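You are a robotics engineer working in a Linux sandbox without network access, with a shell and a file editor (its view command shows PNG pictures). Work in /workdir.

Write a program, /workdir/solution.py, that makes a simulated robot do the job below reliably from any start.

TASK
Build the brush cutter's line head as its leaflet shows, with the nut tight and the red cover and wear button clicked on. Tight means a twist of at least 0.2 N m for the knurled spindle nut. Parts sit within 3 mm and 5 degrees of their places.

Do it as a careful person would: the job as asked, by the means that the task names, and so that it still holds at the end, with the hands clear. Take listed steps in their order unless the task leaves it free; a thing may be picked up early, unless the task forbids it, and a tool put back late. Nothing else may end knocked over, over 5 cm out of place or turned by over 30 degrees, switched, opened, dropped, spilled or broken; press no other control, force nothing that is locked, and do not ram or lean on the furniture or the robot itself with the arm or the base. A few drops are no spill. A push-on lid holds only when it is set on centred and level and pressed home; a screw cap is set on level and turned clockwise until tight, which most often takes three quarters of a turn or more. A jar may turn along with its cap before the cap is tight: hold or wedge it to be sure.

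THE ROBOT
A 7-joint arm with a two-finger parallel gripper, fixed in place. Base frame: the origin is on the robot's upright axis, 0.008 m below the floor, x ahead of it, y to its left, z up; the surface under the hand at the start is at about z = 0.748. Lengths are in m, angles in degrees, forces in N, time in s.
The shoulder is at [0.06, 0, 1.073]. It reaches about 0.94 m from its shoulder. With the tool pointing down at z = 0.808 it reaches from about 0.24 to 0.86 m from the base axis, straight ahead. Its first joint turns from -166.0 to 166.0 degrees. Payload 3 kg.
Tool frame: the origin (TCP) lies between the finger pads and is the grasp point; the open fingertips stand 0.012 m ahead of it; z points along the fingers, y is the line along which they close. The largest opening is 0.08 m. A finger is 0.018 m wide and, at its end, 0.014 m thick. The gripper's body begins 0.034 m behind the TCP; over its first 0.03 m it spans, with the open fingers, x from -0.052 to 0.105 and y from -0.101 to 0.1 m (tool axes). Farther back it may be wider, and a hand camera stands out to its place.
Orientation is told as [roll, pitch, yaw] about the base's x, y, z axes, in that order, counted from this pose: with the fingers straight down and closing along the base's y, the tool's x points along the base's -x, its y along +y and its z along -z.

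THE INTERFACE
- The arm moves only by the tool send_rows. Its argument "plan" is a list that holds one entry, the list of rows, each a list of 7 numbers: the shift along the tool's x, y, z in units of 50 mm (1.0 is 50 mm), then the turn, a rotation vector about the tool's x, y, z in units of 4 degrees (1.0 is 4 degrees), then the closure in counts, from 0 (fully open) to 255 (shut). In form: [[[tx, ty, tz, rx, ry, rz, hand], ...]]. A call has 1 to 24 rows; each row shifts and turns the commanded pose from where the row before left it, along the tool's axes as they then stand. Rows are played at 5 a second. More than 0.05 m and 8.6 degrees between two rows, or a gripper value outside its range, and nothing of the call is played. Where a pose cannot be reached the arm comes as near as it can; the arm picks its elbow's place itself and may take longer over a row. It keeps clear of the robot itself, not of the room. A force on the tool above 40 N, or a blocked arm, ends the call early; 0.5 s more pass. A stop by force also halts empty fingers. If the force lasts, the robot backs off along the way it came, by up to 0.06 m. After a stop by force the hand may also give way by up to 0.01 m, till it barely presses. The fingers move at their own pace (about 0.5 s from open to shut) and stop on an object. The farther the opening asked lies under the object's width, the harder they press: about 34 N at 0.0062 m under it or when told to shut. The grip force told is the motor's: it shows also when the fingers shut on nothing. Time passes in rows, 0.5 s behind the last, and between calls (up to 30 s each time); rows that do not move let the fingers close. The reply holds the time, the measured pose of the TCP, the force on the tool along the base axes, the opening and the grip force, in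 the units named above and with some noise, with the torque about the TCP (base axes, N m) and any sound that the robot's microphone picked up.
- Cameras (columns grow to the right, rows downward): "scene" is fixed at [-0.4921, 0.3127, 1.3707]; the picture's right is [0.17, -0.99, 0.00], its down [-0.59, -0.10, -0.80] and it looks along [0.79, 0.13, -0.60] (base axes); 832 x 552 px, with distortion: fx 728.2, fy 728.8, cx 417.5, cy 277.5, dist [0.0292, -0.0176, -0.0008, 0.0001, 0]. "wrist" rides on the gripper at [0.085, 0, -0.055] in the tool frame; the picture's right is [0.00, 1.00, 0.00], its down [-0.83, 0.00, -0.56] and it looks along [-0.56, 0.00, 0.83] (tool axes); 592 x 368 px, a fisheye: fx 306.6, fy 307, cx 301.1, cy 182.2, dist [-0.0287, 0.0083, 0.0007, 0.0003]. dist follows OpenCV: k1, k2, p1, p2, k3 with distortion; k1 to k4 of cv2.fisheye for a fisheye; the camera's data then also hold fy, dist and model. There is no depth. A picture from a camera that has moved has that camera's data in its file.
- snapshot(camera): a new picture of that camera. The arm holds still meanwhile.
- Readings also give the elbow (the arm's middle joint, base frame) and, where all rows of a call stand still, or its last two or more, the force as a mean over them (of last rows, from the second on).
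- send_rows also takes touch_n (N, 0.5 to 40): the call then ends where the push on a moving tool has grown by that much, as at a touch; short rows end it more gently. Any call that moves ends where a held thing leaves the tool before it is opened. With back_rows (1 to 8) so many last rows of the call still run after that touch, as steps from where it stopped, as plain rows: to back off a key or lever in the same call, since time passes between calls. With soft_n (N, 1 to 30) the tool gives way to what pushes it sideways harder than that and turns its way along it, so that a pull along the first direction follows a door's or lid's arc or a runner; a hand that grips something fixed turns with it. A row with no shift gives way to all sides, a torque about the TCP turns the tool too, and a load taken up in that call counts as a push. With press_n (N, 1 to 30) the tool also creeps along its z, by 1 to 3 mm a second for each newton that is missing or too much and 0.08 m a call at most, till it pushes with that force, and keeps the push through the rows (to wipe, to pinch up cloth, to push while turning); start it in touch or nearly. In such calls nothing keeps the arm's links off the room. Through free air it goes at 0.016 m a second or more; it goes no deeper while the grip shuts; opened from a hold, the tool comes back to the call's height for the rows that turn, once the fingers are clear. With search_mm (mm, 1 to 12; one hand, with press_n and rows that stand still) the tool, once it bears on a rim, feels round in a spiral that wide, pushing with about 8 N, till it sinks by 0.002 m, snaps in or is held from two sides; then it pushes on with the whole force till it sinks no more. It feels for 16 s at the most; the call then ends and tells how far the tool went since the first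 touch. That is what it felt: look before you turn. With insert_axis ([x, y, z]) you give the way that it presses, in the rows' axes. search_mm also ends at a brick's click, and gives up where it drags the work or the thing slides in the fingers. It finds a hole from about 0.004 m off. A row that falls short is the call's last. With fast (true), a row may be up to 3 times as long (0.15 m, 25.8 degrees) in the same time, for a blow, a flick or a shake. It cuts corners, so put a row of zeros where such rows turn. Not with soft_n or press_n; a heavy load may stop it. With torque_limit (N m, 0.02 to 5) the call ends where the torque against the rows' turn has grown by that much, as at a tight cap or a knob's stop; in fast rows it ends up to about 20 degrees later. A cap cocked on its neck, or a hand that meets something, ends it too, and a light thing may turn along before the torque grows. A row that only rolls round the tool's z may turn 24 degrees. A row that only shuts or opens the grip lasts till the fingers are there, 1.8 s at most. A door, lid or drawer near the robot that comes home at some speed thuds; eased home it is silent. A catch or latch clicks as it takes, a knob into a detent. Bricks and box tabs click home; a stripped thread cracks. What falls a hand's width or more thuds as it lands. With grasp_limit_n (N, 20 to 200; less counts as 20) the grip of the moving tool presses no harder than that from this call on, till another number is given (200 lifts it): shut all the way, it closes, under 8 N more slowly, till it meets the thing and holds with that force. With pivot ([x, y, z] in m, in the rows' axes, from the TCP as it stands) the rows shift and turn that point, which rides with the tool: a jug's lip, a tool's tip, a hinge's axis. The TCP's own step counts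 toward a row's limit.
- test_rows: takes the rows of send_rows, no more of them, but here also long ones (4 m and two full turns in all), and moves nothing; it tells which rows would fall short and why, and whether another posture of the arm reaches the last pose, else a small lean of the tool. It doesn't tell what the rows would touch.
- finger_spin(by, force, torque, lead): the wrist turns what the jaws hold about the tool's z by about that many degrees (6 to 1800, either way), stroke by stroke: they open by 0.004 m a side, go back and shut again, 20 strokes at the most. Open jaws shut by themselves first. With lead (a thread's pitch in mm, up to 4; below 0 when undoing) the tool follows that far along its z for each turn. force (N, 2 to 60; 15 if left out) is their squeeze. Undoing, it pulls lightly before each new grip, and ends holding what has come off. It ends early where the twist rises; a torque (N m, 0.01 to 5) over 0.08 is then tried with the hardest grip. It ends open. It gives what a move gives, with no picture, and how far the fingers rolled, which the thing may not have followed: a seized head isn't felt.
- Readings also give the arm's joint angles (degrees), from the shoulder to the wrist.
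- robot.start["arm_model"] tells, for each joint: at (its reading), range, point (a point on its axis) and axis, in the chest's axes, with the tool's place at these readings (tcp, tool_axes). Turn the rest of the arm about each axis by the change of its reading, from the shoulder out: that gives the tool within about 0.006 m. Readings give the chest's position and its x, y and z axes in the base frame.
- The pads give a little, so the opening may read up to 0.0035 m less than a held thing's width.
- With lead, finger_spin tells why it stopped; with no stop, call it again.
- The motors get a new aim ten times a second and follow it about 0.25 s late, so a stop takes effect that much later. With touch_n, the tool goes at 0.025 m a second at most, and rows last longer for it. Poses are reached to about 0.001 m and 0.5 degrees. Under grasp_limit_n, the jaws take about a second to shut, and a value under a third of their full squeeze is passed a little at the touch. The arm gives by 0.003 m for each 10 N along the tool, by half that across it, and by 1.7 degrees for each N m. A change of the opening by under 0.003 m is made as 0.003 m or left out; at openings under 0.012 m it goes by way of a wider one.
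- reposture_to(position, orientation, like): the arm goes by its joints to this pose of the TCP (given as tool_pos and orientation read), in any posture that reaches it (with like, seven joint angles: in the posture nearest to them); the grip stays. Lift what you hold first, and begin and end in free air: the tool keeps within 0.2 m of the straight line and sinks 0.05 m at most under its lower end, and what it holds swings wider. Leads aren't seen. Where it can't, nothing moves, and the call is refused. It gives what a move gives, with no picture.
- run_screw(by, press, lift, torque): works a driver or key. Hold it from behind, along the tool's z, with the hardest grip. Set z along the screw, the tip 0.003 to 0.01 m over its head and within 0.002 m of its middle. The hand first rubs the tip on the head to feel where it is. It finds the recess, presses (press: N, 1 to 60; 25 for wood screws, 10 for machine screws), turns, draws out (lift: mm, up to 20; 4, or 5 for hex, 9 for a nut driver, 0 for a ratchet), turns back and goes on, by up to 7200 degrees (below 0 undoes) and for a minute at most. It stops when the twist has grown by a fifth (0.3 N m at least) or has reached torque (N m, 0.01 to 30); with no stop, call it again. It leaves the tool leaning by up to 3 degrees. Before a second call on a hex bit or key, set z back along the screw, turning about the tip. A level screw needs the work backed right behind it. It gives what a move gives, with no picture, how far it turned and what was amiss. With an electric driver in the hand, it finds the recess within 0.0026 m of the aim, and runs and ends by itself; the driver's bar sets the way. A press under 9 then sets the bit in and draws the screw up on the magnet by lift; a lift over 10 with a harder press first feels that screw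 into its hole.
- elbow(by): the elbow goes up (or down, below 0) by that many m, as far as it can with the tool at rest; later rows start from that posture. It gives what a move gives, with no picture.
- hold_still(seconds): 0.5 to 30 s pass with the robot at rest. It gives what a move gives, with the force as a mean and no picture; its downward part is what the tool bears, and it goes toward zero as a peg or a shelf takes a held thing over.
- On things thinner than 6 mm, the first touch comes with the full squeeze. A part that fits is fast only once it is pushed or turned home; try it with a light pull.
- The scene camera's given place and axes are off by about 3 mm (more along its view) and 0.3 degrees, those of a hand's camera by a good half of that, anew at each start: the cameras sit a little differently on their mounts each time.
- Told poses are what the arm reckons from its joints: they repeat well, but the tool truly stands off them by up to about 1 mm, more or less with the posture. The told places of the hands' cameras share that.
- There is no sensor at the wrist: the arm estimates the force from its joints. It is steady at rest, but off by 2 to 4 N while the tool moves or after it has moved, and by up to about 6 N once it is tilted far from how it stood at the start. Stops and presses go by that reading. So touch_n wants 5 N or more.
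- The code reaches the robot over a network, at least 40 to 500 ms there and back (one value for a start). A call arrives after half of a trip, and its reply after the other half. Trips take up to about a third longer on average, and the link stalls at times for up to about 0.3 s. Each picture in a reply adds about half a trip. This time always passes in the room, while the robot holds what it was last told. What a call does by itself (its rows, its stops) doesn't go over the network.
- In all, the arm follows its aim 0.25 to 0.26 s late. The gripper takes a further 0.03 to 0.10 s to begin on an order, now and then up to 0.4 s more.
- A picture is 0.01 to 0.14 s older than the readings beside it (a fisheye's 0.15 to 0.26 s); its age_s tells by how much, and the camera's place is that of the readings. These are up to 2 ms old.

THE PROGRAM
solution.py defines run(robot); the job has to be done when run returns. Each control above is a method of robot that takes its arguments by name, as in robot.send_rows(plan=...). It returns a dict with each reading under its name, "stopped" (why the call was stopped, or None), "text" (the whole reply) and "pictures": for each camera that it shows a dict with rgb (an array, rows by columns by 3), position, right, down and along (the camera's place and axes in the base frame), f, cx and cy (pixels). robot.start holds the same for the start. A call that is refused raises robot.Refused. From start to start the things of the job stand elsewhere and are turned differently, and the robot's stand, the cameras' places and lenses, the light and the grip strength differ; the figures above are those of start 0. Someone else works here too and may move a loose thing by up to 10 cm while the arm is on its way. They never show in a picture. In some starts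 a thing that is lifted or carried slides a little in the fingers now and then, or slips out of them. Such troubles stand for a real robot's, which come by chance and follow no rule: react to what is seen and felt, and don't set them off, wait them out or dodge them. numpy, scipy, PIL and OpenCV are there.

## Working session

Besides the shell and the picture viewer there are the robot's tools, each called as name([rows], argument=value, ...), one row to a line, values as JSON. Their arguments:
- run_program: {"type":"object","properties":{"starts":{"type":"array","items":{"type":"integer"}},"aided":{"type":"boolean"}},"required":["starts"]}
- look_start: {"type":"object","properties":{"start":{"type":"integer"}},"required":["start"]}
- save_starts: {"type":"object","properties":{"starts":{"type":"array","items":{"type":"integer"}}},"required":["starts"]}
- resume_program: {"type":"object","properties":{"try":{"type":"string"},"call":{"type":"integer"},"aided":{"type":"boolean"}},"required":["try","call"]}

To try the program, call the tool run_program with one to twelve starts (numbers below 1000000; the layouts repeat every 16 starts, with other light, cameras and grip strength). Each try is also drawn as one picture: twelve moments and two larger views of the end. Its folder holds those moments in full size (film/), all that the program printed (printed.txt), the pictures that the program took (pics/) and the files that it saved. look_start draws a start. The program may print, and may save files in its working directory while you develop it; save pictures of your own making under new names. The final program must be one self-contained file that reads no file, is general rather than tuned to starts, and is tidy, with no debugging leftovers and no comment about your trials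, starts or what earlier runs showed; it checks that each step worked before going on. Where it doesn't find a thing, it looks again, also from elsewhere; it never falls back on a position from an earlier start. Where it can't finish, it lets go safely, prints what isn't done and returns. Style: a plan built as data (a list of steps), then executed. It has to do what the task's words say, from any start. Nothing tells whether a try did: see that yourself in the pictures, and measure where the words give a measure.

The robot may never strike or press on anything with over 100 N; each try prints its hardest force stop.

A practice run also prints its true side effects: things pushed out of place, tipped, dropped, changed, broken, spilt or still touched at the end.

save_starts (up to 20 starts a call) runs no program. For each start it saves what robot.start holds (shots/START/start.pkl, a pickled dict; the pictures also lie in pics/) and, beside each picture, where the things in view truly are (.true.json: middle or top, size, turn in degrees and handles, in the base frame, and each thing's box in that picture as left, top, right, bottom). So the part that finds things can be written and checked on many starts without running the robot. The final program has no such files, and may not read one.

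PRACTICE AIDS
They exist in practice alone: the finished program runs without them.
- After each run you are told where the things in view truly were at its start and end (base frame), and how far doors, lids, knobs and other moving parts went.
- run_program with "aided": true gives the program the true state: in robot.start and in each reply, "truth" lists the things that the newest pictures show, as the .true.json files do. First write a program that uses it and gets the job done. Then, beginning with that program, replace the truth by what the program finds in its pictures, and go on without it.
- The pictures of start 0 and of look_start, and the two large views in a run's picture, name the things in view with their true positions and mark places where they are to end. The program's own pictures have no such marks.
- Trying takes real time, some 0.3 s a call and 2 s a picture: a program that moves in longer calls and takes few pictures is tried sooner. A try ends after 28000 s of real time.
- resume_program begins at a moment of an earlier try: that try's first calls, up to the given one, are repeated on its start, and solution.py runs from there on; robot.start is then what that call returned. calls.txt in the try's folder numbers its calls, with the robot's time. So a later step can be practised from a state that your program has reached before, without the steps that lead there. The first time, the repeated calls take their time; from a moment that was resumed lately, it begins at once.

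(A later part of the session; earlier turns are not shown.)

View /workdir/pics/a.png

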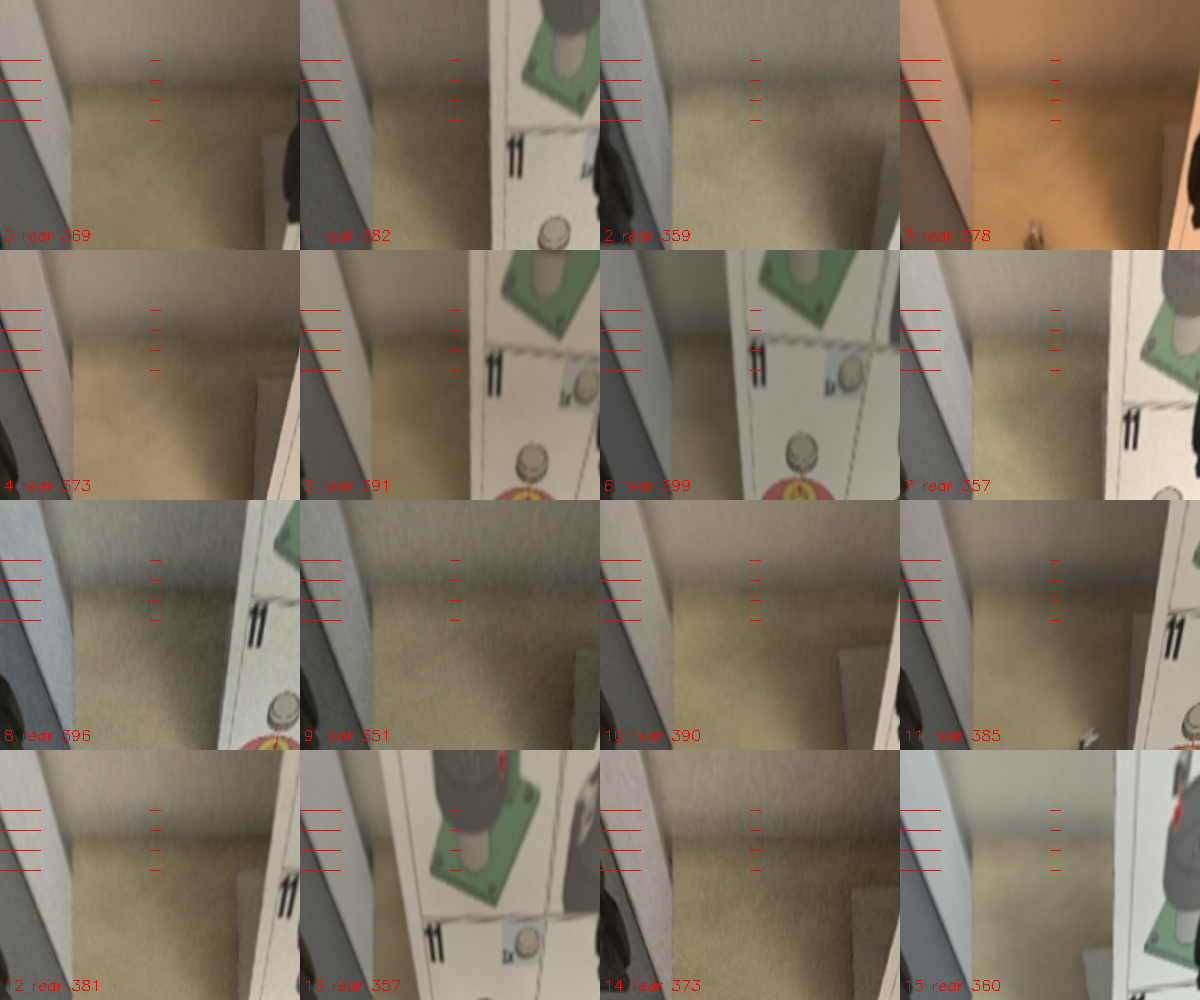

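```bash
cd /workdir && grep -n "WALL_BEHIND" -r src && wc -l src/*.py && cat dev/xr.py && cat mk.sh
```

```text
src/50_room.py:5:WALL_BEHIND = 380.0
src/50_room.py:64:                     WALL_BEHIND - on_head[:, 1],
   91 src/00_head.py
  129 src/10_shapes.py
   83 src/15_dims.py
  195 src/20_vision.py
  138 src/30_find.py
  202 src/40_arm.py
  103 src/50_room.py
  202 src/60_job.py
  330 src/70_hand.py
  263 src/80_fit.py
 1736 total
MODEL={'at': [94.02, -22.81, 13.48, 145.3, 6.2, 57.03, 103.18], 'range': [[-164.0, 164.0], [-99.0, 99.0], [-164.0, 164.0], [6.0, 174.0], [-164.0, 164.0], [-33.0, 179.0], [-209.0, 119.0]], 'point': [[0.06, 0.0, 0.0], [0.06, 0.0, 0.0], [0.0686, -0.1222, 0.2913], [0.0442, -0.0498, 0.3224], [-0.0477, 0.3056, 0.1826], [-0.0477, 0.3056, 0.1826], [-0.0677, 0.3914, 0.0757]], 'axis': [[0.0, 0.0, 1.0], [-0.9975, -0.0701, 0.0], [0.0272, -0.3867, 0.9218], [-0.955, -0.2825, -0.0903], [-0.1905, 0.8176, -0.5433], [-0.974, -0.2267, 0.0003], [-0.0006, 0.001, -1.0]], 'slides': [False, False, False, False, False, False, False], 'tcp': [-0.0678, 0.3915, -0.0243], 'tool_axes': [[-1.0, 0.0014, 0.0006], [0.0014, 1.0, 0.001], [-0.0006, 0.001, -1.0]]}

def _run(robot):
    robot.start=dict(robot.start,arm_model=MODEL); f=Fitter(robot); b=f.bench; a=f.arm; a.opening=a.gap
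    b.head=Pose([258.064582448873, 529.1179841503853, 739.2000008698935],[[0.9999878486320388, 0.004929765433264258, 1.0191149795115693e-06], [-0.00492976539662014, 0.9999878480789265, -3.328079468948348e-05], [-1.1831691065578774e-06, 3.327536628453917e-05, 0.9999999994456749]]); b.leaflet=Pose([291.4241300119734, 709.1182419820188, 744.2586797110272],[[0.9987774635455953, 0.024716799854498157, -0.042809556390816045], [-0.04943256323918453, 0.4993599108919751, -0.8649832952638807], [-2.2427218787442265e-06, 0.8660420077565008, 0.49997123996891957]]); f.mount=np.array([1.17, 1.86, 2.57, 0.08, 0.06, 0.17])
    note('head')
    for x in LEAFLET_ORDER[:2]: b.fitted[x.part]=f.seat_of(x)
    def fit(i): return carry_out(f,Step('fit',Fitter.fit,(LEAFLET_ORDER[i],),tries=3))
    f.survey(); note([(p.name,b.head.local(q.p).round()) for p,q in b.loose.items()]); note(b.head.local(np.c_[b.clutter.data,b.clutter.data[:,0]*0])[::25,:2].round().tolist())
    for i in (4,5): carry_out(f,Step("keep",Fitter.keep_in_reach,(LEAFLET_ORDER[i],),tries=3))
cd /workdir; cat src/*.py > dev/lib.py; cat dev/lib.py dev/spy.py "$@" > solution.py; python3 -m py_compile solution.py; python3 dev/names.py dev/lib.py all
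```

```bash
cd /workdir && cat src/00_head.py src/40_arm.py src/50_room.py
```

```text
"""Builds the brush cutter's line head on its gear head, in the leaflet's order.

Lengths are in mm and angles in degrees; the robot's metres are converted at the interface.
"""
from contextlib import suppress
from dataclasses import dataclass, replace
from itertools import islice, takewhile

import cv2
import numpy as np
from scipy import ndimage
from scipy.spatial import KDTree
from scipy.spatial.transform import Rotation

UP = np.array([0.0, 0.0, 1.0])
NO_POINTS = np.zeros((0, 3))


class Trouble(Exception):
    """A step did not go as it should."""


def turn(vector):
    """Rotation matrix of a rotation vector given in degrees."""
    return cv2.Rodrigues(np.radians(np.asarray(vector, float)))[0]


def turn_of(matrix):
    """Rotation vector, in degrees, of a rotation matrix."""
    return Rotation.from_matrix(matrix).as_rotvec(degrees=True)


def wrap(angle, period=360.0):
    return (angle + period / 2) % period - period / 2


def heading(vector):
    return float(np.degrees(np.arctan2(vector[1], vector[0])))


def length(vector):
    return float(np.linalg.norm(vector))


def unit(vector):
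    return vector / max(length(vector), 1e-9)


class Pose:
    """A rigid placement: rotation R and position p."""

    def __init__(self, p=(0, 0, 0), R=None):
        self.p = np.array(p, float)
        self.R = np.eye(3) if R is None else np.array(R, float)

    @staticmethod
    def upright(p, yaw=0.0):
        return Pose(p, turn(UP * yaw))

    def __matmul__(self, other):
        return Pose(self.apply(other.p), self.R @ other.R)

    def apply(self, points):
        return np.asarray(points, float) @ self.R.T + self.p

    def local(self, points):
        return (np.asarray(points, float) - self.p) @ self.R

    def inverse(self):
        return Pose(-self.p @ self.R, self.R.T)

    def shifted(self, shift):
        return Pose(self.p + shift, self.R)

    def nudged(self, step):
        """Shifted by step[:3] and turned about its own origin by step[3:], both in the outer axes."""
        return Pose(self.p + step[:3], turn(step[3:]) @ self.R)

    @property
    def yaw(self):
        return heading(self.R[:, 0])

    @property
    def tilt(self):
        return float(np.degrees(np.arccos(np.clip(self.R[2, 2], -1, 1))))

    @property
    def tipped(self):
        return self.tilt > 30


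# ---------------------------------------------------------------- the arm

FINGERS_DOWN = np.diag([-1.0, 1.0, -1.0])
FINGERTIP = 12.0
WIDEST = 80.0
CAMERA_AT = np.array([85.0, 0.0, -55.0])
CAMERA_ALONG = np.array([-0.56, 0.0, 0.828])
GIVE_PER_NEWTON = 0.33


def tool_axes(yaw, lean=0.0):
    """Fingers down with the camera facing along yaw; a lean swings the fingers that way too."""
    return turn(UP * yaw) @ turn((0, -lean, 0)) @ FINGERS_DOWN


def swing_and_yaw(axes):
    """Splits the tool's axes into a yaw and the level rotation vector that then leans it."""
    normal = np.cross(-UP, axes[:, 2])
    swing = unit(normal) * np.degrees(np.arctan2(length(normal), -axes[2, 2]))
    return swing, Pose(R=turn(-swing) @ axes @ FINGERS_DOWN).yaw


def lookout(yaw):
    """Joint angles that put the whole arm in one upright plane along yaw, with the hand high over the bench."""
    return [float(yaw), -23, 0, 140, 0, 63, 0]


def fingers(gap):
    """The two fingers in the tool's frame."""
    return Shape([prism for side in (-1, 1) for prism in (
        Prism(-8, FINGERTIP + 0.5, hx=10, hy=8, y=side * (gap / 2 + 7.5)),
        Prism(-20, -8, hx=10, hy=10, y=side * (gap / 2 + 13)),
        Prism(-40, -20, hx=12, hy=16, y=side * (gap / 2 + 15)))], spacing=20)


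def lattice(xs, ys, zs):
    return np.stack(np.meshgrid(xs, ys, zs), axis=-1).reshape(-1, 3)


HAND_BODY = np.vstack(
    [lattice(xs, np.linspace(-102, 102, 30), z) for xs, z in (((-16, -5, 5, 16), -35), ((-19, 19), (-50, -70, -95)))]
    + [lattice(x, (-16, -8, 0, 8, 16), z) for x, z in (((-24, -30, -36, -41, -47), -46), (-52, (-46, -59, -72, -85)))]
    + [lattice(x, (-13, -4, 4, 13), z) for x, z in ((55, -78), (74, -69), (82, -61), (91, -53), (98, -62), (106, -73))]
    + [lattice((-25, 25), (-104, 104), -140)]
    + [(r * np.cos(a), r * np.sin(a), z) for r, z in ((47, -110), (55, -165), (70, -230)) for a in np.radians(range(0, 360, 15))])

WRIST_JOINT = np.vstack([lattice(x + 68 * np.cos(a), np.arange(-60, 136, 13), z + 68 * np.sin(a))
                         for x, z in ((0, 0), (-70, 15)) for a in np.radians(range(-180, 61, 12))])


def hand_points(gap):
    """Points on the outside of fingers, gripper, camera and wrist, in the tool's frame."""
    profile = ((0, 12), (5, 12), (10, 12), (14, 12), (15, 4), (16, -5), (18, -12), (21, -18), (24, -24), (27, -30))
    return np.vstack([HAND_BODY] + [lattice((-9, -3, 3, 9), (gap / 2 + y, -gap / 2 - y), z) for y, z in profile])


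class Arm:
    """Moves the tool between poses, and keeps track of both the commanded pose (aim) and the measured one."""

    def __init__(self, robot):
        self.robot = robot
        model = robot.start["arm_model"]
        joints, tcp, last_axis = 1000 * np.array(model["point"]), 1000 * np.array(model["tcp"]), np.array(model["axis"][6])
        self.shoulder = 1000 * np.array(robot.start["chest position"]) + joints[1]
        self.stretch = length(joints[3] - joints[1]) + length(joints[5] - joints[3])
        self.tool_length = float((tcp - joints[5]) @ last_axis)
        self.wrist_offset = length(np.cross(tcp - joints[5], last_axis))
        self.twist_range = (15 - model["range"][6][1], -15 - model["range"][6][0])
        self.clicked = False
        self.read(robot.start)
        self.aim, self.opening = self.pose, WIDEST

    def read(self, reply):
        self.reply = reply
        axes = Rotation.from_euler("xyz", reply["orientation"], degrees=True).as_matrix() @ FINGERS_DOWN
        self.pose = Pose(1000 * np.array(reply["tool_pos"]), axes)
        self.gap, self.joints = 1000 * reply["finger_gap"], reply["joint angles"]
        self.force = np.array(reply.get("mean force", reply["force"]))
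        self.clicked |= any("heard" in line and ("click" in line or "snap" in line) for line in reply["text"].splitlines())

    def outward(self, point):
        return heading(point - self.shoulder)

    def pose_at(self, joints):
        """The tool's pose with the joints at these angles."""
        model = self.robot.start["arm_model"]
        chain = Pose(1000 * np.array(self.robot.start["chest position"]))
        for point, axis, by in zip(1000 * np.array(model["point"]), np.array(model["axis"]), np.subtract(joints, model["at"])):
            chain = chain @ Pose(point, turn(by * axis)) @ Pose(-point)
        return chain @ Pose(1000 * np.array(model["tcp"]), np.transpose(model["tool_axes"]))

    def twist(self, pose):
        """The tool's yaw against the outward direction, which the last joint has to make up."""
        middle = np.mean(self.twist_range)
        return wrap(swing_and_yaw(pose.R)[1] - self.outward(pose.p) - middle) + middle

    def wrist(self, pose):
        """The joint at the forearm's end, which stands off the tool's axis toward the shoulder and turns about its own y."""
        along = pose.R[:, 2]
        back = pose.p - self.tool_length * along
        axis = unit(np.cross(along, self.shoulder - back))
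        forward = unit(np.cross(axis, UP))
        return Pose(back + self.wrist_offset * np.cross(axis, along), np.c_[forward, axis, np.cross(forward, axis)])

    def wrist_points(self, pose):
        """Points round that joint. It may sink as the elbow follows a sideways lean; at full stretch it has no such play."""
        wrist = self.wrist(pose)
        return wrist.apply(WRIST_JOINT) - UP * min(0.5 * wrist.tilt, 4 * max(self.spare_reach(pose), 0) - 23)

    def outline(self, poses, carried):
        """Points on what the tool carries and on the forearm's end, with the tool in each of the poses."""
        return np.vstack([pose.apply(carried) for pose in poses] + [self.wrist_points(pose) for pose in poses if pose.tilt < 175])

    def spare_reach(self, pose):
        return self.stretch - length(self.wrist(pose).p - self.shoulder)

    def strain(self, pose):
        """By how many degrees the tool leans outward farther than the wrist bends without the elbow's help."""
        out = (pose.p - self.shoulder)[:2]
        return max(np.degrees(np.arcsin(pose.R[:2, 2] @ out / length(out))) - (length(out) - 270) / 8, 0)

    def reaches(self, pose, strain=0.0):
        return (self.spare_reach(pose) > 0.5 and self.strain(pose) <= strain
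                and self.twist_range[0] <= self.twist(pose) <= self.twist_range[1])

    def between(self, start, end, step):
        """Poses on the straight way from start to end, each within a row of the one before."""
        (swing0, yaw0), (swing1, _) = swing_and_yaw(start.R), swing_and_yaw(end.R)
        yaw_by = self.twist(end) - self.twist(start) + wrap(self.outward(end.p) - self.outward(start.p))
        count = int(np.ceil(max(length(end.p - start.p) / step, np.hypot(yaw_by, length(swing1 - swing0)) / 7.5, 1)))
        return [Pose(start.p + t * (end.p - start.p), turn(swing0 + t * (swing1 - swing0)) @ tool_axes(yaw0 + t * yaw_by))
                for t in np.arange(1, count + 1) / count]

    def rows(self, poses):
        steps = [a.inverse() @ b for a, b in zip([self.aim, *poses], poses)]
        closure = round(255 * (1 - self.opening / WIDEST))
        return [[*(step.p / 50).tolist(), *(turn_of(step.R) / 4).tolist(), closure] for step in steps]

    def way(self, stations, step):
        return [pose for a, b in zip([self.aim, *stations], stations) for pose in self.between(a, b, step)]

    def can_follow(self, *stations):
        """Asks the robot whether its joints allow the way through these poses."""
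        poses = self.way(stations, 60)
        return "fall short" not in self.robot.test_rows(plan=[self.rows(poses[::-1 - len(poses) // 24][::-1])])["text"]

    def play(self, poses, **options):
        """Sends the poses as rows. Returns why the robot stopped early, or None."""
        for first in range(0, len(poses), 24):
            batch = poses[first:first + 24]
            self.read(self.robot.send_rows(plan=[self.rows(batch)], **options))
            self.aim, stopped = batch[-1], self.reply["stopped"]
            if stopped or "press_n" in options:
                self.recover_aim()
            if stopped and "left the tool" in stopped:
                raise Trouble("it slipped out of the fingers")
            if stopped:
                return stopped
        return None

    def recover_aim(self):
        """Works out the commanded pose after a call that changed it by itself."""
        if "now the measured one" in self.reply["text"]:
            self.aim = self.pose
            return
        near = length((self.aim.p - self.pose.p)[:2]) < 1.2
        level = self.pose.p[2] - GIVE_PER_NEWTON * max(self.force[2] - 2, 0)
        aligned = length(turn_of(self.aim.R.T @ self.pose.R)) < 2
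        self.aim = Pose([*(self.aim if near else self.pose).p[:2], level], (self.aim if aligned else self.pose).R)

    def move(self, *stations, step=45.0):
        """Moves through free air by way of the given poses. Returns whether it got there."""
        poses = self.way(stations, step)
        stopped = self.play(poses + poses[-1:])
        miss = np.r_[self.pose.p - self.aim.p, turn_of(self.pose.R @ self.aim.R.T)]
        self.aim = self.aim.nudged(miss * (0.3 if length(miss) < 1.5 else 1))
        if stopped:
            raise Trouble("the arm met something on its way")
        return length(miss) < 3

    def feel(self, shift, force=6.0, step=1.5):
        """Moves straight until the tool meets something. Returns whether it did."""
        poses = self.between(self.aim, self.aim.shifted(shift), step)
        return bool(self.play(poses[:-24], touch_n=force) or self.play(poses[-24:], touch_n=force))

    def roll(self, angle, step=24.0):
        """Turns the tool about its own axis, clockwise as seen along the fingers."""
        count = int(np.ceil(abs(angle) / step))
        if self.play([self.aim @ Pose(R=turn(UP * angle * k / count)) for k in range(1, count + 1)]):
            raise Trouble("the hand was stopped as it turned")

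    def take_posture(self, joints):
        pose = self.pose_at(joints)
        orientation = Rotation.from_matrix(pose.R @ FINGERS_DOWN).as_euler("xyz", degrees=True)
        self.read(self.robot.reposture_to(position=(pose.p / 1000).tolist(), orientation=orientation.tolist(), like=joints))
        self.aim = self.pose

    def open_to(self, opening):
        self.opening = float(np.clip(opening, 0, WIDEST))
        self.play([self.aim])


# ---------------------------------------------------------------- the bench

WORK_AREA = ((-420, -280), (450, 355))
BASE_PLATE = ((-56, -41, -6), (56, 99, 6))
WALL_BEHIND = 380.0


def box_distance(points, low, high):
    beyond = np.maximum(np.array(low) - points, points - np.array(high))
    return np.linalg.norm(np.maximum(beyond, 0), axis=-1) + np.minimum(beyond.max(axis=-1), 0)


def ring_distance(points, middle, inner, outer, top):
    radial = np.linalg.norm(points[:, :2] - middle[:2], axis=1)
    return box_distance(np.c_[radial, points[:, 2]], (inner, 0), (outer, top))


def part_distance(points, shape, pose):
    """Distances to the upright cylinder round a part; the standing housing counts as hollow."""
    outline, middle = pose.apply(shape.rims), shape.middle(pose)
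    radius, top = np.linalg.norm((outline - middle)[:, :2], axis=1).max(), outline[:, 2].max()
    if shape is HOUSING and pose.tilt < 5:
        return np.minimum(ring_distance(points, middle, radius - 3, radius, top), ring_distance(points, middle, -radius, radius, pose.p[2]))
    return ring_distance(points, middle, -radius, radius, top)


class Bench:
    """What is known of the things on the bench, and how much room they leave."""

    def __init__(self):
        self.head = None
        self.leaflet = None
        self.loose, self.fitted, self.last_seen = {}, {}, {}
        self.forget_layout()

    def forget_layout(self):
        """Forgets what lies on the bench top, but not what sits on the gear head."""
        self.loose = {part: pose for part, pose in self.loose.items() if part.shape.lowest(pose) > self.level + 20}
        self.clutter = KDTree(np.zeros((0, 2)))

    @property
    def level(self):
        return self.head.p[2]

    def in_work_area(self, point):
        return box_distance(self.head.local(point)[:2], *WORK_AREA) < 0

    def inner_places(self):
        """A grid of places in front of the leaflet, well within the area on which the parts are laid out."""
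        return self.head.apply(lattice(range(-240, 241, 20), range(-160, 81, 20), 0))

    def parts(self, without=None):
        return [(part.shape, pose) for part, pose in (self.loose | self.fitted).items() if part is not without]

    def screens(self, without=None):
        """What may hide a part from the camera."""
        return [(GEAR_HEAD, self.head), (LEAFLET, self.leaflet), *self.parts(without)]

    def known_distances(self, points, without=None):
        """How far each point is from the nearest of leaflet, wall behind it, gear head and parts."""
        on_head = self.head.local(points)
        stand = self.leaflet @ LEAFLET_SLOPE.inverse()
        distances = [np.maximum(box_distance(stand.local(points), (-210, 0, -50), (210, 195, 262)), self.leaflet.local(points)[:, 2]) - 5,
                     WALL_BEHIND - on_head[:, 1],
                     box_distance(on_head, *BASE_PLATE),
                     box_distance(np.abs(on_head - (0, 28.6, 0)), (40, 54, 0), (50, 64, 11)),
                     box_distance(on_head, (-25, 0, 0), (25, 102, 47)),
                     ring_distance(points, self.head.p, -25, 25, self.level + 50),
                     ring_distance(points, self.head.p, -8, 8, self.level + GEAR_HEAD.height)]
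        distances += [part_distance(points, shape, pose) for shape, pose in self.parts(without)]
        return np.min(distances, axis=0)

    def distances(self, points, without=None):
        """How far each point is from the nearest thing of any kind."""
        beside = np.minimum(self.clutter.query(points[:, :2])[0], 999)
        return np.minimum(self.known_distances(points, without), box_distance(np.c_[beside, points[:, 2] - self.level], (-3, 0), (3, 40)))

    def room(self, points, without=None):
        return float(self.distances(points, without).min())

    def sunk(self, shape, pose):
        """How deep the shape would be in the gear head's base plate."""
        rims = self.head.local(pose.apply(shape.rims))
        return np.max((BASE_PLATE[1][2] - rims[:, 2]) * (box_distance(rims, *BASE_PLATE) < 0))

    def propped(self, shape, pose):
        """How a shape that reaches over the base plate's edge leans on it."""
        middle = self.head.local(shape.middle(pose)) * (1, 1, 0)
        hinge = self.head.R @ unit(np.cross(UP, middle - np.clip(middle, *BASE_PLATE)))
        leant = [shape.resting(self.head.apply(middle), turn(lean * hinge) @ pose.R) for lean in range(20)]
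        return min((pose.shifted(self.sunk(shape, pose) * UP) for pose in leant), key=lambda pose: shape.middle(pose)[2])

    def note_clutter(self, places):
        """Keeps those of the places that no known thing accounts for, to stay clear of them."""
        self.clutter = KDTree(np.vstack([self.clutter.data, places[self.distances(places + 3 * UP) > 25, :2]]))

    def note_part(self, part, pose):
        """Keeps a part that was found, in place of the clutter that it may have been taken for."""
        places = self.clutter.data
        self.clutter = KDTree(places[np.linalg.norm(places - part.shape.middle(pose)[:2], axis=1) > part.shape.radius + 25])
        self.loose[part] = pose
```

```bash
cd /workdir && sed -i 's/^WALL_BEHIND = 380.0/WALL_BEHIND = 405.0/' src/50_room.py && cat src/60_job.py && sh mk.sh dev/x7.py dev/xr.py
```

```text
# ---------------------------------------------------------------- getting about and looking

NOMINAL_LEVEL = 745.0
FARTHEST_REACH = 920.0
MOST_SWIVEL = 55.0
ROUND_THE_MAST = ([75, -35, 70, 115, 20, 80, 75], [100, -85, 30, 90, 10, 70, 55], [85, -70, -25, 120, -5, 60, 25], lookout(90))
SURVEY_POINTS = ((-230, 130), (-230, -110), (0, -130), (220, -130), (220, 60), (0, 80))


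class Scout:
    """The arm and its cameras at the bench."""

    def __init__(self, robot):
        self.robot, self.arm, self.bench = robot, Arm(robot), Bench()
        self.mount = np.zeros(6)
        self.load = NO_POINTS

    def snapshot(self, screens=()):
        picture = self.robot.snapshot(camera="wrist")["pictures"]["wrist"]
        return View(picture, self.mount, [(fingers(self.arm.gap), self.arm.pose), *screens])

    def room_along(self, poses, body, without=None):
        return self.bench.room(self.arm.outline(poses, body), without)

    def travel(self, target):
        """Goes up, across and down to the target, by the shortest of a few ways that keep clear of everything."""
        arm, bench, start = self.arm, self.bench, self.arm.aim
        body = np.vstack([hand_points(max(arm.gap, arm.opening)), self.load])
        wanted = min(15, self.room_along([start, target], body) - 1)
        backs = [np.zeros(3)] + [-distance * bench.head.R[:, 1] for distance in (80, 160)]
        ways = []
        for rise in (0, 30, 60, 100, 160, 240):
            height = max(start.p[2], target.p[2]) + rise
            over = [pose.shifted(UP * (height - pose.p[2])) for pose in (start, target)]
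            for back in backs:
                detour = [pose.shifted(back) for pose in over if bench.head.local(pose.p)[1] > 20 and back.any()]
                stations = [start] + [self.within_reach(pose) for pose in (over[0], *detour, over[1])] + [target]
                legs = [(a, b) for a, b in zip(stations, stations[1:]) if length(a.p - b.p) + length(a.R - b.R) > 1e-3]
                room = self.room_along([start] + [p for a, b in legs for p in arm.between(a, b, 12)], body)
                ways.append((max(wanted - room, 0), sum(length(a.p - b.p) for a, b in legs), [b for _, b in legs]))
            if min(way[0] for way in ways) == 0:
                break
        lack, _, stations = min(ways, key=lambda way: way[:2])
        if lack > 10:
            raise Trouble("there is no clear way for the hand")
        return arm.move(*stations, target, step=30 if len(self.load) else 45)

    def face_ahead(self):
        """Straightens the arm. If there is no direct way, the forearm is hooked behind the mast on the robot's stand."""
        arm = self.arm
        try:
            arm.take_posture(lookout(np.clip(arm.outward(arm.pose.p), -90, 90)))
        except self.robot.Refused:
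            for joints in ROUND_THE_MAST:
                arm.take_posture(joints)

    def unwind(self):
        """Straightens the arm if its elbow has wandered so far aside that a joint might run into its end."""
        arm, straight = self.arm, lookout(self.arm.outward(self.bench.head.p))
        if abs(arm.joints[0] - arm.outward(arm.pose.p)) > MOST_SWIVEL:
            self.travel(arm.pose_at(straight))
            with suppress(self.robot.Refused):
                arm.take_posture(straight)

    def within_reach(self, pose):
        """The pose, drawn in toward the shoulder as far as it has to be."""
        inward = turn(UP * self.arm.outward(pose.p)) @ (-2, 0, 0)
        for _ in range(150):
            if self.arm.spare_reach(pose) > 4:
                break
            pose = pose.shifted(inward)
        return pose

    def look_at(self, point, distance, yaw=0.0, screens=(), wanted=NO_POINTS):
        """A wrist picture of the point from about that distance, facing as nearly by yaw off outward as there is room for.

        If possible, the screens hide none of the wanted points.
        """
        self.unwind()
        arm = self.arm
        body, options = hand_points(max(arm.gap, arm.opening)), []
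        for farther in (0, 40, 100):
            for lean in (0, 12, 24):
                for aside in range(-180, 180, 15):
                    axes = tool_axes(arm.outward(point) + yaw + aside, lean)
                    ideal = Pose(point - axes @ (CAMERA_AT + (distance + farther) * CAMERA_ALONG), axes)
                    pose = self.within_reach(ideal)
                    hidden = (~unscreened(wanted, pose.apply(CAMERA_AT), screens)).sum() if len(wanted) else 0
                    options.append((abs(aside) + 3 * lean + 2 * farther + 2 * length(pose.p - ideal.p) + 25 * hidden, pose))
        for _, pose in sorted(options, key=lambda option: option[0]):
            if arm.reaches(pose) and self.room_along([pose], body) > 15:
                self.travel(pose)
                return self.snapshot(screens)
        raise Trouble("there is no room to take a look")

    def sight_gear_head(self):
        """Finds the gear head and the leaflet roughly, from afar."""
        for view in self.distant_views():
            score, head = find_gear_head(view, NOMINAL_LEVEL)
            if score > 0.35:
                self.bench.head, self.bench.leaflet = head, find_leaflet([view], head)[1]
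                return
        raise Trouble("the gear head is not in sight")

    def distant_views(self):
        """The scene camera's pictures, then the wrist camera's from along an arc round the robot."""
        yield View(self.robot.start["pictures"]["scene"])
        yield self.snapshot()
        first = self.arm.outward(self.arm.pose.p)
        for yaw in np.clip(first + np.array([0, -35, -70, -35, 0, 35, 70]), -100, 100):
            self.arm.take_posture(lookout(yaw))
            yield self.snapshot()
            yield View(self.robot.snapshot(camera="scene")["pictures"]["scene"])

    def measure_gear_head(self):
        """Looks at the spindle from four sides and touches its top; this also calibrates the wrist camera."""
        arm, bench = self.arm, self.bench
        view = self.look_at(bench.head.apply((0, 20, 30)), 260)
        guesses = [bench.head.nudged(np.r_[UP * dz, UP * yaw]) for dz in range(-24, 25, 4) for yaw in (-3, 0, 3)]
        head = refine(GEAR_HEAD, sweep(GEAR_HEAD, guesses, [view], grid(45, 2), 1.3)[1], [view], LEVEL)
        if match(GEAR_HEAD, head, [view]) < 0.35:
            raise Trouble("the gear head is not where it seemed to be")
        bench.leaflet, bench.head = bench.leaflet.shifted(head.p - bench.head.p), head
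        views = [view] + [self.look_at(head.apply(UP * 60), 145, yaw) for yaw in (180, 90, -90, 0)]
        head, mount = calibrate(views, head, self.mount, 10, (14, 12, 10, 8, 6, 4, 3, 2, 2))
        outward = arm.outward(head.p)
        arm.opening = 0
        arm.move(Pose(head.apply(UP * (SPINDLE_TOP + FINGERTIP + 14)), tool_axes(outward)))
        if not arm.feel(-24 * UP, step=1):
            raise Trouble("the spindle's top was not felt")
        rise = arm.pose.p[2] - FINGERTIP - SPINDLE_TOP - head.p[2]
        head = head.shifted(rise * UP)
        mount[:3] += rise * UP @ view.told.R
        arm.move(arm.aim.shifted(10 * UP))
        arm.open_to(WIDEST)
        for yaw in (-90, 0, 180, 90):
            arm.move(Pose(head.apply(UP * SPINDLE_TOP), tool_axes(outward + yaw)))
            views.append(self.snapshot())
        head, mount = calibrate(views, head, mount, FIXED, (6, 4, 3, 2, 2, 2))
        if min(match(GEAR_HEAD, head, [view]) for view in views) < 0.3:
            raise Trouble("the views of the gear head do not agree")
        bench.head, self.mount = head, mount

    def chart_bench(self):
        """Looks over the whole work area."""
        bench = self.bench
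        views = [self.look_at(bench.head.apply((x, y, 0)), 290, screens=bench.screens()) for x, y in SURVEY_POINTS]
        return Chart(views, bench.head, *WORK_AREA)

    def chart_around(self, point):
        """Looks over the bench round a point, from three sides."""
        place = np.array([*point[:2], self.bench.level])
        views = [self.look_at(place, 270, yaw, self.bench.screens()) for yaw in (-70, 70, 0)]
        return Chart(views, Pose(place), (-170, -170), (170, 170))

    def survey(self):
        """Finds the parts on the bench, with a second round if one is missing, and whatever else stands there."""
        bench = self.bench
        bench.forget_layout()
        for _ in range(2):
            chart = self.chart_bench()
            bench.leaflet = find_leaflet([View(view.picture, self.mount, view.screens[:2]) for view in chart.views], bench.head)[1]
            found = [self.identify(part, chart, [STANDING]) for part in PLAINEST_FIRST if part not in bench.fitted | bench.loose]
            if all(found):
                break
        bench.note_clutter(chart.crowded())

    def identify(self, part, chart, lies):
        """Picks the part out on the chart, with a closer look where there is doubt. Returns whether it is there."""
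        bench, best = self.bench, (0.0, None)
        fits = [(score, pose) for score, pose in find_part(part, lies, chart, bench.known_distances)
                if bench.in_work_area(pose.p) and length((pose.p - self.arm.shoulder)[:2]) < FARTHEST_REACH]
        for score, pose in fits[:6]:
            if score < 0.55 or pose.tipped or part.shape is EYELET or part in bench.last_seen:
                score, pose = self.examine(part, part.shape.middle(pose))
            if lies_apart(part.shape, pose, bench.known_distances):
                best = max(best, (part.margin(score, pose), pose), key=lambda fit: fit[0])
            if best[0] > 0.03:
                break
        if best[1]:
            bench.note_part(part, best[1])
        return part in bench.loose

    def examine(self, part, point):
        """How the part, standing, tipped or propped, would best fit what lies at the point, seen closely from two sides."""
        bench, shape, place = self.bench, part.shape, np.array([*point[:2], self.bench.level])
        views = [self.look_at(point, 130 + shape.radius, yaw, bench.screens(), place + 3 * UP + grid(10, 5)) for yaw in (-40, 40)]
        poses = [fit_resting(shape, lie, place, views, 10) for lie in (STANDING, *part.lies)]
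        propped = [bench.propped(shape, pose) for pose in poses if bench.sunk(shape, pose) > 0]
        poses += [fit_near(shape, pose, views, grid(6, 0.5), ON_BENCH, (0,))[1] for pose in propped]
        return max(((strict_match(shape, pose, views), pose) for pose in poses), key=lambda fit: fit[0])

    def locate(self, part):
        """The part's pose. If that is not known, it is sought round its last known place, then all over the bench."""
        bench, lies = self.bench, [STANDING, *part.lies]
        if part not in bench.loose and part in bench.last_seen:
            self.identify(part, self.chart_around(bench.last_seen[part]), lies)
        if part not in bench.loose and not self.identify(part, self.chart_bench(), lies):
            raise Trouble("it is nowhere to be seen")
        return bench.loose[part]


unused local seat in press_home
```

```bash
cd /workdir && cat src/70_hand.py
```

```text
# ---------------------------------------------------------------- taking and carrying

HOVER = 55.0
CARRYING_HEIGHT = 44.0
MOST_STRAIN = 12.0
LEANS = (0, -12, 12, -22, 22, -30, 30, -38, 38, -48)
FARTHEST_LEANS = (33, -48)


@dataclass
class Grasp:
    """A tool pose in which the fingers, coming down with that opening, shut on something that wide.

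    `askew` is the angle by which the pads miss being parallel to the faces that they meet. The middle between
    them stays `short` of the thing's and lies `aside` of it.
    """
    tool: Pose
    width: float
    lean: float = 0.0
    askew: float = 0.0
    short: float = 0.0
    aside: float = 0.0
    opening: float = WIDEST
    cost: float = np.inf

    def drawn_back(self, short):
        return replace(self, tool=self.tool.shifted(-short * unit(self.tool.R[:, 2] * (1, 1, 0))), short=short)

    def moved_aside(self, share):
        """The grasp off centre by that share of what the open fingers allow; one of them then pushes the thing to the other."""
        aside = share * ((WIDEST - self.width) / 2 - 1.5)
        return replace(self, tool=self.tool @ Pose((0, aside, 0)), aside=abs(aside))


def grasps(part, pose, lean, rise=0.0, from_foot=None, yaw_step=10):
    """The ways to shut the fingers on the part as it lies, with the tool at that lean and that much higher than usual.

    A tipped part is taken at its middle, or else that far from its foot.
    """
    shape, a = part.shape, np.radians(abs(lean))
    over_tips = FINGERTIP * np.cos(a) + 9 * np.sin(a) + rise
    if not pose.tipped and shape is HOUSING:
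        return [Grasp(pose @ Pose.upright((0, 0, 0), side + by) @ Pose((0, 47.2, part.tips + over_tips), tool_axes(yaw, lean)), part.width, lean)
                for side in (0, 180) for by in range(-45, 46, 15) for yaw in (0, 180)]
    if not pose.tipped:
        frame, corners = pose @ Pose(UP * (part.tips + over_tips)), shape is EYELET
    else:
        point = pose.apply((from_foot or shape.height / 2) * UP)
        point[2] = max(point[2] + 3, shape.lowest(pose) + 1.5 + over_tips)
        frame, corners = Pose.upright(point, heading(pose.R[:, 2])), pose.tilt < 165
    outline, options = frame.local(pose.apply(shape.rims)), []
    for yaw in range(0, 360, yaw_step):
        axes = tool_axes(yaw, lean)
        width = np.ptp(outline @ axes[:, 1]) if corners or pose.tipped else part.width
        options.append(Grasp(frame @ Pose(R=axes), width, lean, corners * abs(wrap(yaw, 90))))
    return options


def leaning_grasps(part, pose, leans, rise, shares, yaw_step=10):
    return (grasp.moved_aside(share) for lean in leans for grasp in grasps(part, pose, lean, rise, yaw_step=yaw_step)
            for share in shares if grasp.width < WIDEST - 3)


def righted(part, pose, grasp):
    """The part's axes once the tool that holds it has swung over to lean the other way.

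    An upturned button needs the widest swing, since it stays on its edge only if it is set down nearly plumb.
    """
    swing = 87 if is_upturned_button(part, pose) else np.ptp(FARTHEST_LEANS)
    return turn(grasp.tool.R[:, 1] * np.sign(grasp.lean) * swing) @ pose.R


def is_upturned_button(part, pose):
    return part.shape is BUTTON and pose.tilt > 165


def righting_grasps(part, pose):
    """Grasps from which one swing turns a tipped part a good deal toward upright."""
    return [grasp.drawn_back(4 * is_upturned_button(part, pose)) for lean in FARTHEST_LEANS for grasp in grasps(part, pose, lean, from_foot=17.5)
            if not grasp.askew and Pose(R=righted(part, pose, grasp)).tilt < max(pose.tilt - 60, 25)]


def squared(pose, tool):
    """The pose of a standing part with flat sides once the pads have turned it parallel to themselves."""
    return Pose(pose.p, turn(UP * wrap(heading(tool.R[:, 1]) - pose.yaw, 90)) @ pose.R)


def settled(part, pose):
    """How a part comes to rest when it is let go in that pose."""
    shape, axes = part.shape, pose.R
    tilt = min((Pose(R=turn(lie)).tilt for lie in (STANDING, *part.lies)), key=lambda tilt: abs(tilt - pose.tilt))
    hinge = unit(np.cross(UP, axes[:, 2]))
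    return shape.resting(np.array([*shape.middle(pose)[:2], shape.lowest(pose)]), turn(hinge * (tilt - pose.tilt)) @ axes)


def ranked(options):
    """The options that are possible at all, the cheapest first."""
    return sorted((option for option in options if np.isfinite(option.cost)), key=lambda option: option.cost)


def least_cost(options):
    return options[0].cost if options else np.inf


@dataclass
class Hold:
    """A part in the fingers, with its pose in the tool's frame and the offset at which the camera sees it there."""
    part: Part
    pose: Pose
    bias: np.ndarray


class Handler(Scout):
    """Picks parts up, keeps track of how they sit in the fingers, and puts them down."""

    def __init__(self, robot):
        super().__init__(robot)
        self.hold = None
        self.failed_grasps = []

    def rated(self, grasp, without=None, plays=(16, 10, 6)):
        """The grasp with its best opening and its cost, which is infinite where the hand cannot come down to it."""
        arm, tool, options = self.arm, grasp.tool, [replace(grasp, cost=np.inf)]
        way = [tool, tool.shifted(20 * UP), self.within_reach(tool.shifted(HOVER * UP))]
        if all(arm.reaches(pose, MOST_STRAIN) for pose in way) and arm.wrist_points(tool)[:, 2].min() > self.bench.level + 10:
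            failures = sum(length(tool.p - other.p) < 15 and length(tool.R - other.R) < 0.6 for other in self.failed_grasps)
            effort = abs(arm.twist(tool)) / 10 + 3 * arm.strain(tool) + abs(grasp.lean)
            risk = 2 * grasp.askew + 5 * grasp.short + 2 * grasp.aside + 60 * failures
            for play in plays:
                opening = min(grasp.width + 2 * grasp.aside + play, WIDEST)
                room = self.room_along(way, hand_points(opening), without)
                cost = effort + risk + 2 * max(0, 15 - room) + 8 * max(0, 5 - room) + 1.2 * (plays[0] - play)
                options.append(replace(grasp, opening=opening, cost=cost if room > 2 and failures < 2 else np.inf))
                if room > 15 or room < -4:
                    break
        return min(options, key=lambda option: option.cost)

    def seatings(self, part, held, seat):
        """Tool poses, at hovering height over the seat, from which the part held that way can go down on it."""
        tools = [seat.shifted(HOVER * UP) @ Pose.upright((0, 0, 0), yaw) @ held.inverse() for yaw in range(0, 360, 180 if part.shape.keyed else 10)]
        return ranked(self.rated(Grasp(tool, part.width), part, plays=(6,)) for tool in tools)

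    def useful_grasps(self, part, pose, seat):
        """Grasps with which a standing part can be fitted, or a tipped one can be turned toward upright."""
        if pose.tipped:
            return ranked(self.rated(grasp, part) for grasp in righting_grasps(part, pose))
        options = ranked(self.rated(grasp, part) for grasp in grasps(part, pose, 0) if abs(grasp.width - part.width) < 1 and pose.tilt < 3)
        for grasp in options if part.shape.keyed else ():
            grasp.cost += 2 * least_cost(self.seatings(part, grasp.tool.inverse() @ pose, seat))
        return ranked(options)

    def first_in_reach(self, options):
        return next((grasp for grasp in options[:12] if self.arm.can_follow(grasp.tool.shifted(20 * UP), grasp.tool)), None)

    def any_grasp(self, part, pose):
        """The best grasp of the plainest kind that the hand can get to."""
        for shares in ((0,), (-1, -0.5, 0.5, 1)):
            for options in (leaning_grasps(part, pose, LEANS, 0, shares), leaning_grasps(part, pose, LEANS, 4, shares),
                            self.stretched_grasps(part, pose, shares)):
                grasp = self.first_in_reach(ranked(self.rated(grasp, part) for grasp in options))
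                if grasp:
                    return grasp
        raise Trouble("the fingers cannot get at it")

    def stretched_grasps(self, part, pose, shares):
        """Grasps at the arm's full stretch, in which only the pads' front edges get at the part."""
        has_brim = part.shape in (SPOOL, COVER)
        rise = -0.5 if has_brim or pose.tipped else max(0.5 - part.tips, -3.5)
        for grasp in leaning_grasps(part, pose, range(-30, -44, -2), rise, shares, yaw_step=3):
            if -25 < self.arm.spare_reach(grasp.tool) < 25:
                options = map(grasp.drawn_back, np.arange(0, 10 + grasp.width / 5, 0.5))
                yield from islice((option for option in options if self.arm.reaches(option.tool)), 1)

    def fetch(self, part, seat):
        """Takes the part as its fitting needs; if it cannot be taken so, it is first moved or stood up."""
        for _ in range(8):
            pose = self.locate(part)
            grasp = not pose.tipped and self.first_in_reach(self.useful_grasps(part, pose, seat))
            if not grasp:
                self.lay_ready(part, seat)
            elif self.take(part, grasp):
                return
        raise Trouble("it could not be taken the right way")

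    def lay_ready(self, part, seat):
        """Moves the part to a free spot; a tipped one is turned toward upright on the way, if it can be."""
        pose = self.bench.loose[part]
        righting = pose.tipped and self.first_in_reach(self.useful_grasps(part, pose, seat))
        if self.take(part, righting or self.any_grasp(part, pose)):
            self.put_down(righted(part, pose, righting) if righting else settled(part, pose).R, seat)

    def take(self, part, grasp):
        """Shuts the fingers on the part. Returns False if a look shows that the grasp has to be planned anew."""
        arm, bench, shape = self.arm, self.bench, part.shape
        planned = bench.loose[part]
        arm.opening = grasp.opening
        self.failed_grasps.append(grasp.tool)
        self.travel(self.within_reach(grasp.tool.shifted(HOVER * UP)))
        self.failed_grasps.pop()
        turns = range(-30, 31, 6) if planned.tipped else range(-90, 90, 6)
        score, pose = fit_near(shape, planned, [self.snapshot(bench.screens(part))], grid(8, 0.5), ON_BENCH, turns)
        bench.loose[part], bench.last_seen[part] = pose, planned.p
        if part.margin(score, pose) < 0:
            del bench.loose[part]
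            return False
        if length(pose.p - planned.p) > 4 or length(turn_of(pose.R @ planned.R.T)) > 10:
            return False
        tool = pose @ planned.inverse() @ grasp.tool
        self.failed_grasps.append(tool)
        if arm.move(self.within_reach(tool.shifted(HOVER * UP))):
            arm.feel(tool.p - arm.aim.p, force=8, step=3)
        if length(arm.pose.p - tool.p) > 2.5:
            raise Trouble("the fingers did not get round it")
        arm.open_to(0)
        if abs(arm.gap - grasp.width) > (11 if pose.tipped or grasp.askew else 2.5) or arm.gap < 2:
            raise Trouble("the fingers did not get hold of it")
        del bench.loose[part]
        held = arm.pose.inverse() @ (squared(pose, arm.pose) if grasp.askew and not pose.tipped else pose)
        if shape is not HOUSING:
            held.p[1] -= shape.middle(held)[1]
        self.hold, self.load = Hold(part, held, np.zeros(6)), held.apply(shape.rims[::4])
        score, self.hold.bias = self.slip_in(self.snapshot(bench.screens()))
        if shape is EYELET and not pose.tipped and part.margin(score, pose) < 0:
            self.let_go(grasp.opening, HOVER)
            return False
        self.failed_grasps.clear()
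        return True

    def slip_in(self, view):
        """How well the picture shows the held part, and how far from where it should be, as a nudge in the tool's axes."""
        tool, held, shape = self.arm.pose, self.hold.pose, self.hold.part.shape
        pose = sweep(shape, [tool @ held], [view], stacked(grid(0.7, 0.35), np.arange(-12, 2, 0.3)), 1.0)[1]
        pose = refine(shape, pose, [view], (0.1, 1, 3, FIXED, 0.3, FIXED), tool.R)
        seen = tool.inverse() @ pose
        return match(shape, pose, [view]), np.r_[seen.p - held.p, turn_of(seen.R @ held.R.T)] - self.hold.bias

    def check_hold(self):
        """Looks whether the part has slid in the fingers, and allows for it."""
        slip = self.slip_in(self.snapshot())[1]
        if abs(slip[2]) > 1.2:
            self.hold.pose = self.hold.pose.nudged(slip)

    def clearest_bend(self, start, end, radius):
        """The place by way of which a thing gets from start to end with the least beneath it."""
        bends = np.vstack([self.bench.inner_places(), (start + end) / 2])
        tracks = np.concatenate([np.linspace(start, bends, 25), np.linspace(bends, end, 25)])
        tracks[..., 2] = self.bench.level + 3
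        room = self.bench.distances(tracks.reshape(-1, 3)).reshape(tracks.shape[:2]) - radius
        strides = np.linalg.norm(np.diff(tracks, axis=0), axis=2)
        return bends[(strides * (1 + 5 * np.clip(1 - room[1:] / 25, 0, 1.5))).sum(axis=0).argmin()]

    def carry(self, target):
        """Takes the held part to the target: low over the free bench at first, and up only near the gear head."""
        arm, bench, held, shape = self.arm, self.bench, self.hold.pose, self.hold.part.shape
        body = np.vstack([hand_points(arm.gap), self.load])
        first, last = (tool.shifted(UP * (bench.level + CARRYING_HEIGHT - shape.lowest(tool @ held))) for tool in (arm.aim, target))
        start, end = (shape.middle(tool @ held) for tool in (first, last))
        bend = last.shifted((self.clearest_bend(start, end, shape.radius) - end) * (1, 1, 0))
        wanted = min(4, self.room_along([first], body) - 1)

        def is_clear(tool):
            has_to_rise = length(end - bench.head.p) < 100 and length((shape.middle(tool @ held) - bench.head.p)[:2]) < shape.radius + 85
            return arm.reaches(tool, MOST_STRAIN) and self.room_along([tool], body) > wanted and not has_to_rise

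        if first.p[2] < arm.aim.p[2]:
            self.ease_up()
        elif wanted > 0:
            arm.move(self.within_reach(first), step=12)
            if arm.play(list(takewhile(is_clear, arm.way([bend, last], 14)))):
                raise Trouble("the arm met something on its way")
        self.travel(target)

    def ease_up(self):
        """Lifts the held part gently, since it may sit on the gear head; one that sticks there is let go."""
        arm = self.arm
        if arm.feel(self.within_reach(arm.aim.shifted(45 * UP)).p - arm.aim.p, force=15, step=3):
            self.let_go(arm.gap + 6, 45)
            raise Trouble("it is stuck")

    def free_spots(self, part):
        """Places in easy reach and away from the gear head where there is room to put the part down; the best first."""
        bench, spots = self.bench, self.bench.inner_places()
        spots = spots[np.linalg.norm(spots - bench.head.p, axis=1) > 165]
        room = bench.distances(spots + 3 * UP) - part.shape.radius
        reach = np.linalg.norm((spots - self.arm.shoulder)[:, :2], axis=1)
        cost = 3 * np.maximum(45 - room, 0) + np.maximum(np.abs(reach - 570) - 110, 0) + np.linalg.norm(spots - self.arm.pose.p, axis=1) / 20
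        return [spots[i] for i in np.argsort(cost)[:60] if room[i] > 8]

    def put_down(self, axes, seat=None):
        """Puts the held part on a free spot, tilted as the axes say; with a seat, so that it can be taken usefully."""
        arm, part = self.arm, self.hold.part
        shape, to_tool = part.shape, self.hold.pose.inverse()
        for spot in self.free_spots(part):
            poses = [shape.resting(spot, turn(UP * yaw) @ axes) for yaw in range(0, 360, 20)]
            options = ranked(self.rated(Grasp(pose @ to_tool, arm.gap)) for pose in poses)
            for option in options if seat and (shape is EYELET or axes[2, 2] < 0.8) else ():
                option.cost += least_cost(self.useful_grasps(part, settled(part, option.tool @ self.hold.pose), seat))
            release = self.first_in_reach(ranked(options))
            if release:
                break
        else:
            raise Trouble("there is no room to put it down")
        pose = release.tool @ self.hold.pose
        self.carry(release.tool.shifted(CARRYING_HEIGHT * UP))
        self.lower_to(release.tool)
        self.let_go(release.opening, 30)
        self.bench.loose[part] = settled(part, pose)

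    def lower_to(self, tool):
        """Lowers the held part until it meets the bench, which it should with the tool in about that pose."""
        arm = self.arm
        for force in (6, 8, 10):
            if not arm.feel(min(tool.p[2] + 14 - arm.aim.p[2], 0) * UP, force, step=4):
                arm.feel((tool.p[2] - 5 - arm.aim.p[2]) * UP, force - 1, step=1)
            if arm.pose.p[2] < tool.p[2] + 8:
                return
        self.failed_grasps.append(tool)
        raise Trouble("the hand is held up over the bench")

    def forget_hold(self):
        if self.hold:
            self.bench.last_seen[self.hold.part] = self.hold.part.shape.middle(self.arm.pose @ self.hold.pose)
        self.hold, self.load = None, NO_POINTS

    def let_go(self, opening, rise):
        self.forget_hold()
        self.arm.open_to(opening)
        self.arm.move(self.within_reach(self.arm.aim.shifted(rise * UP)), step=15)
```

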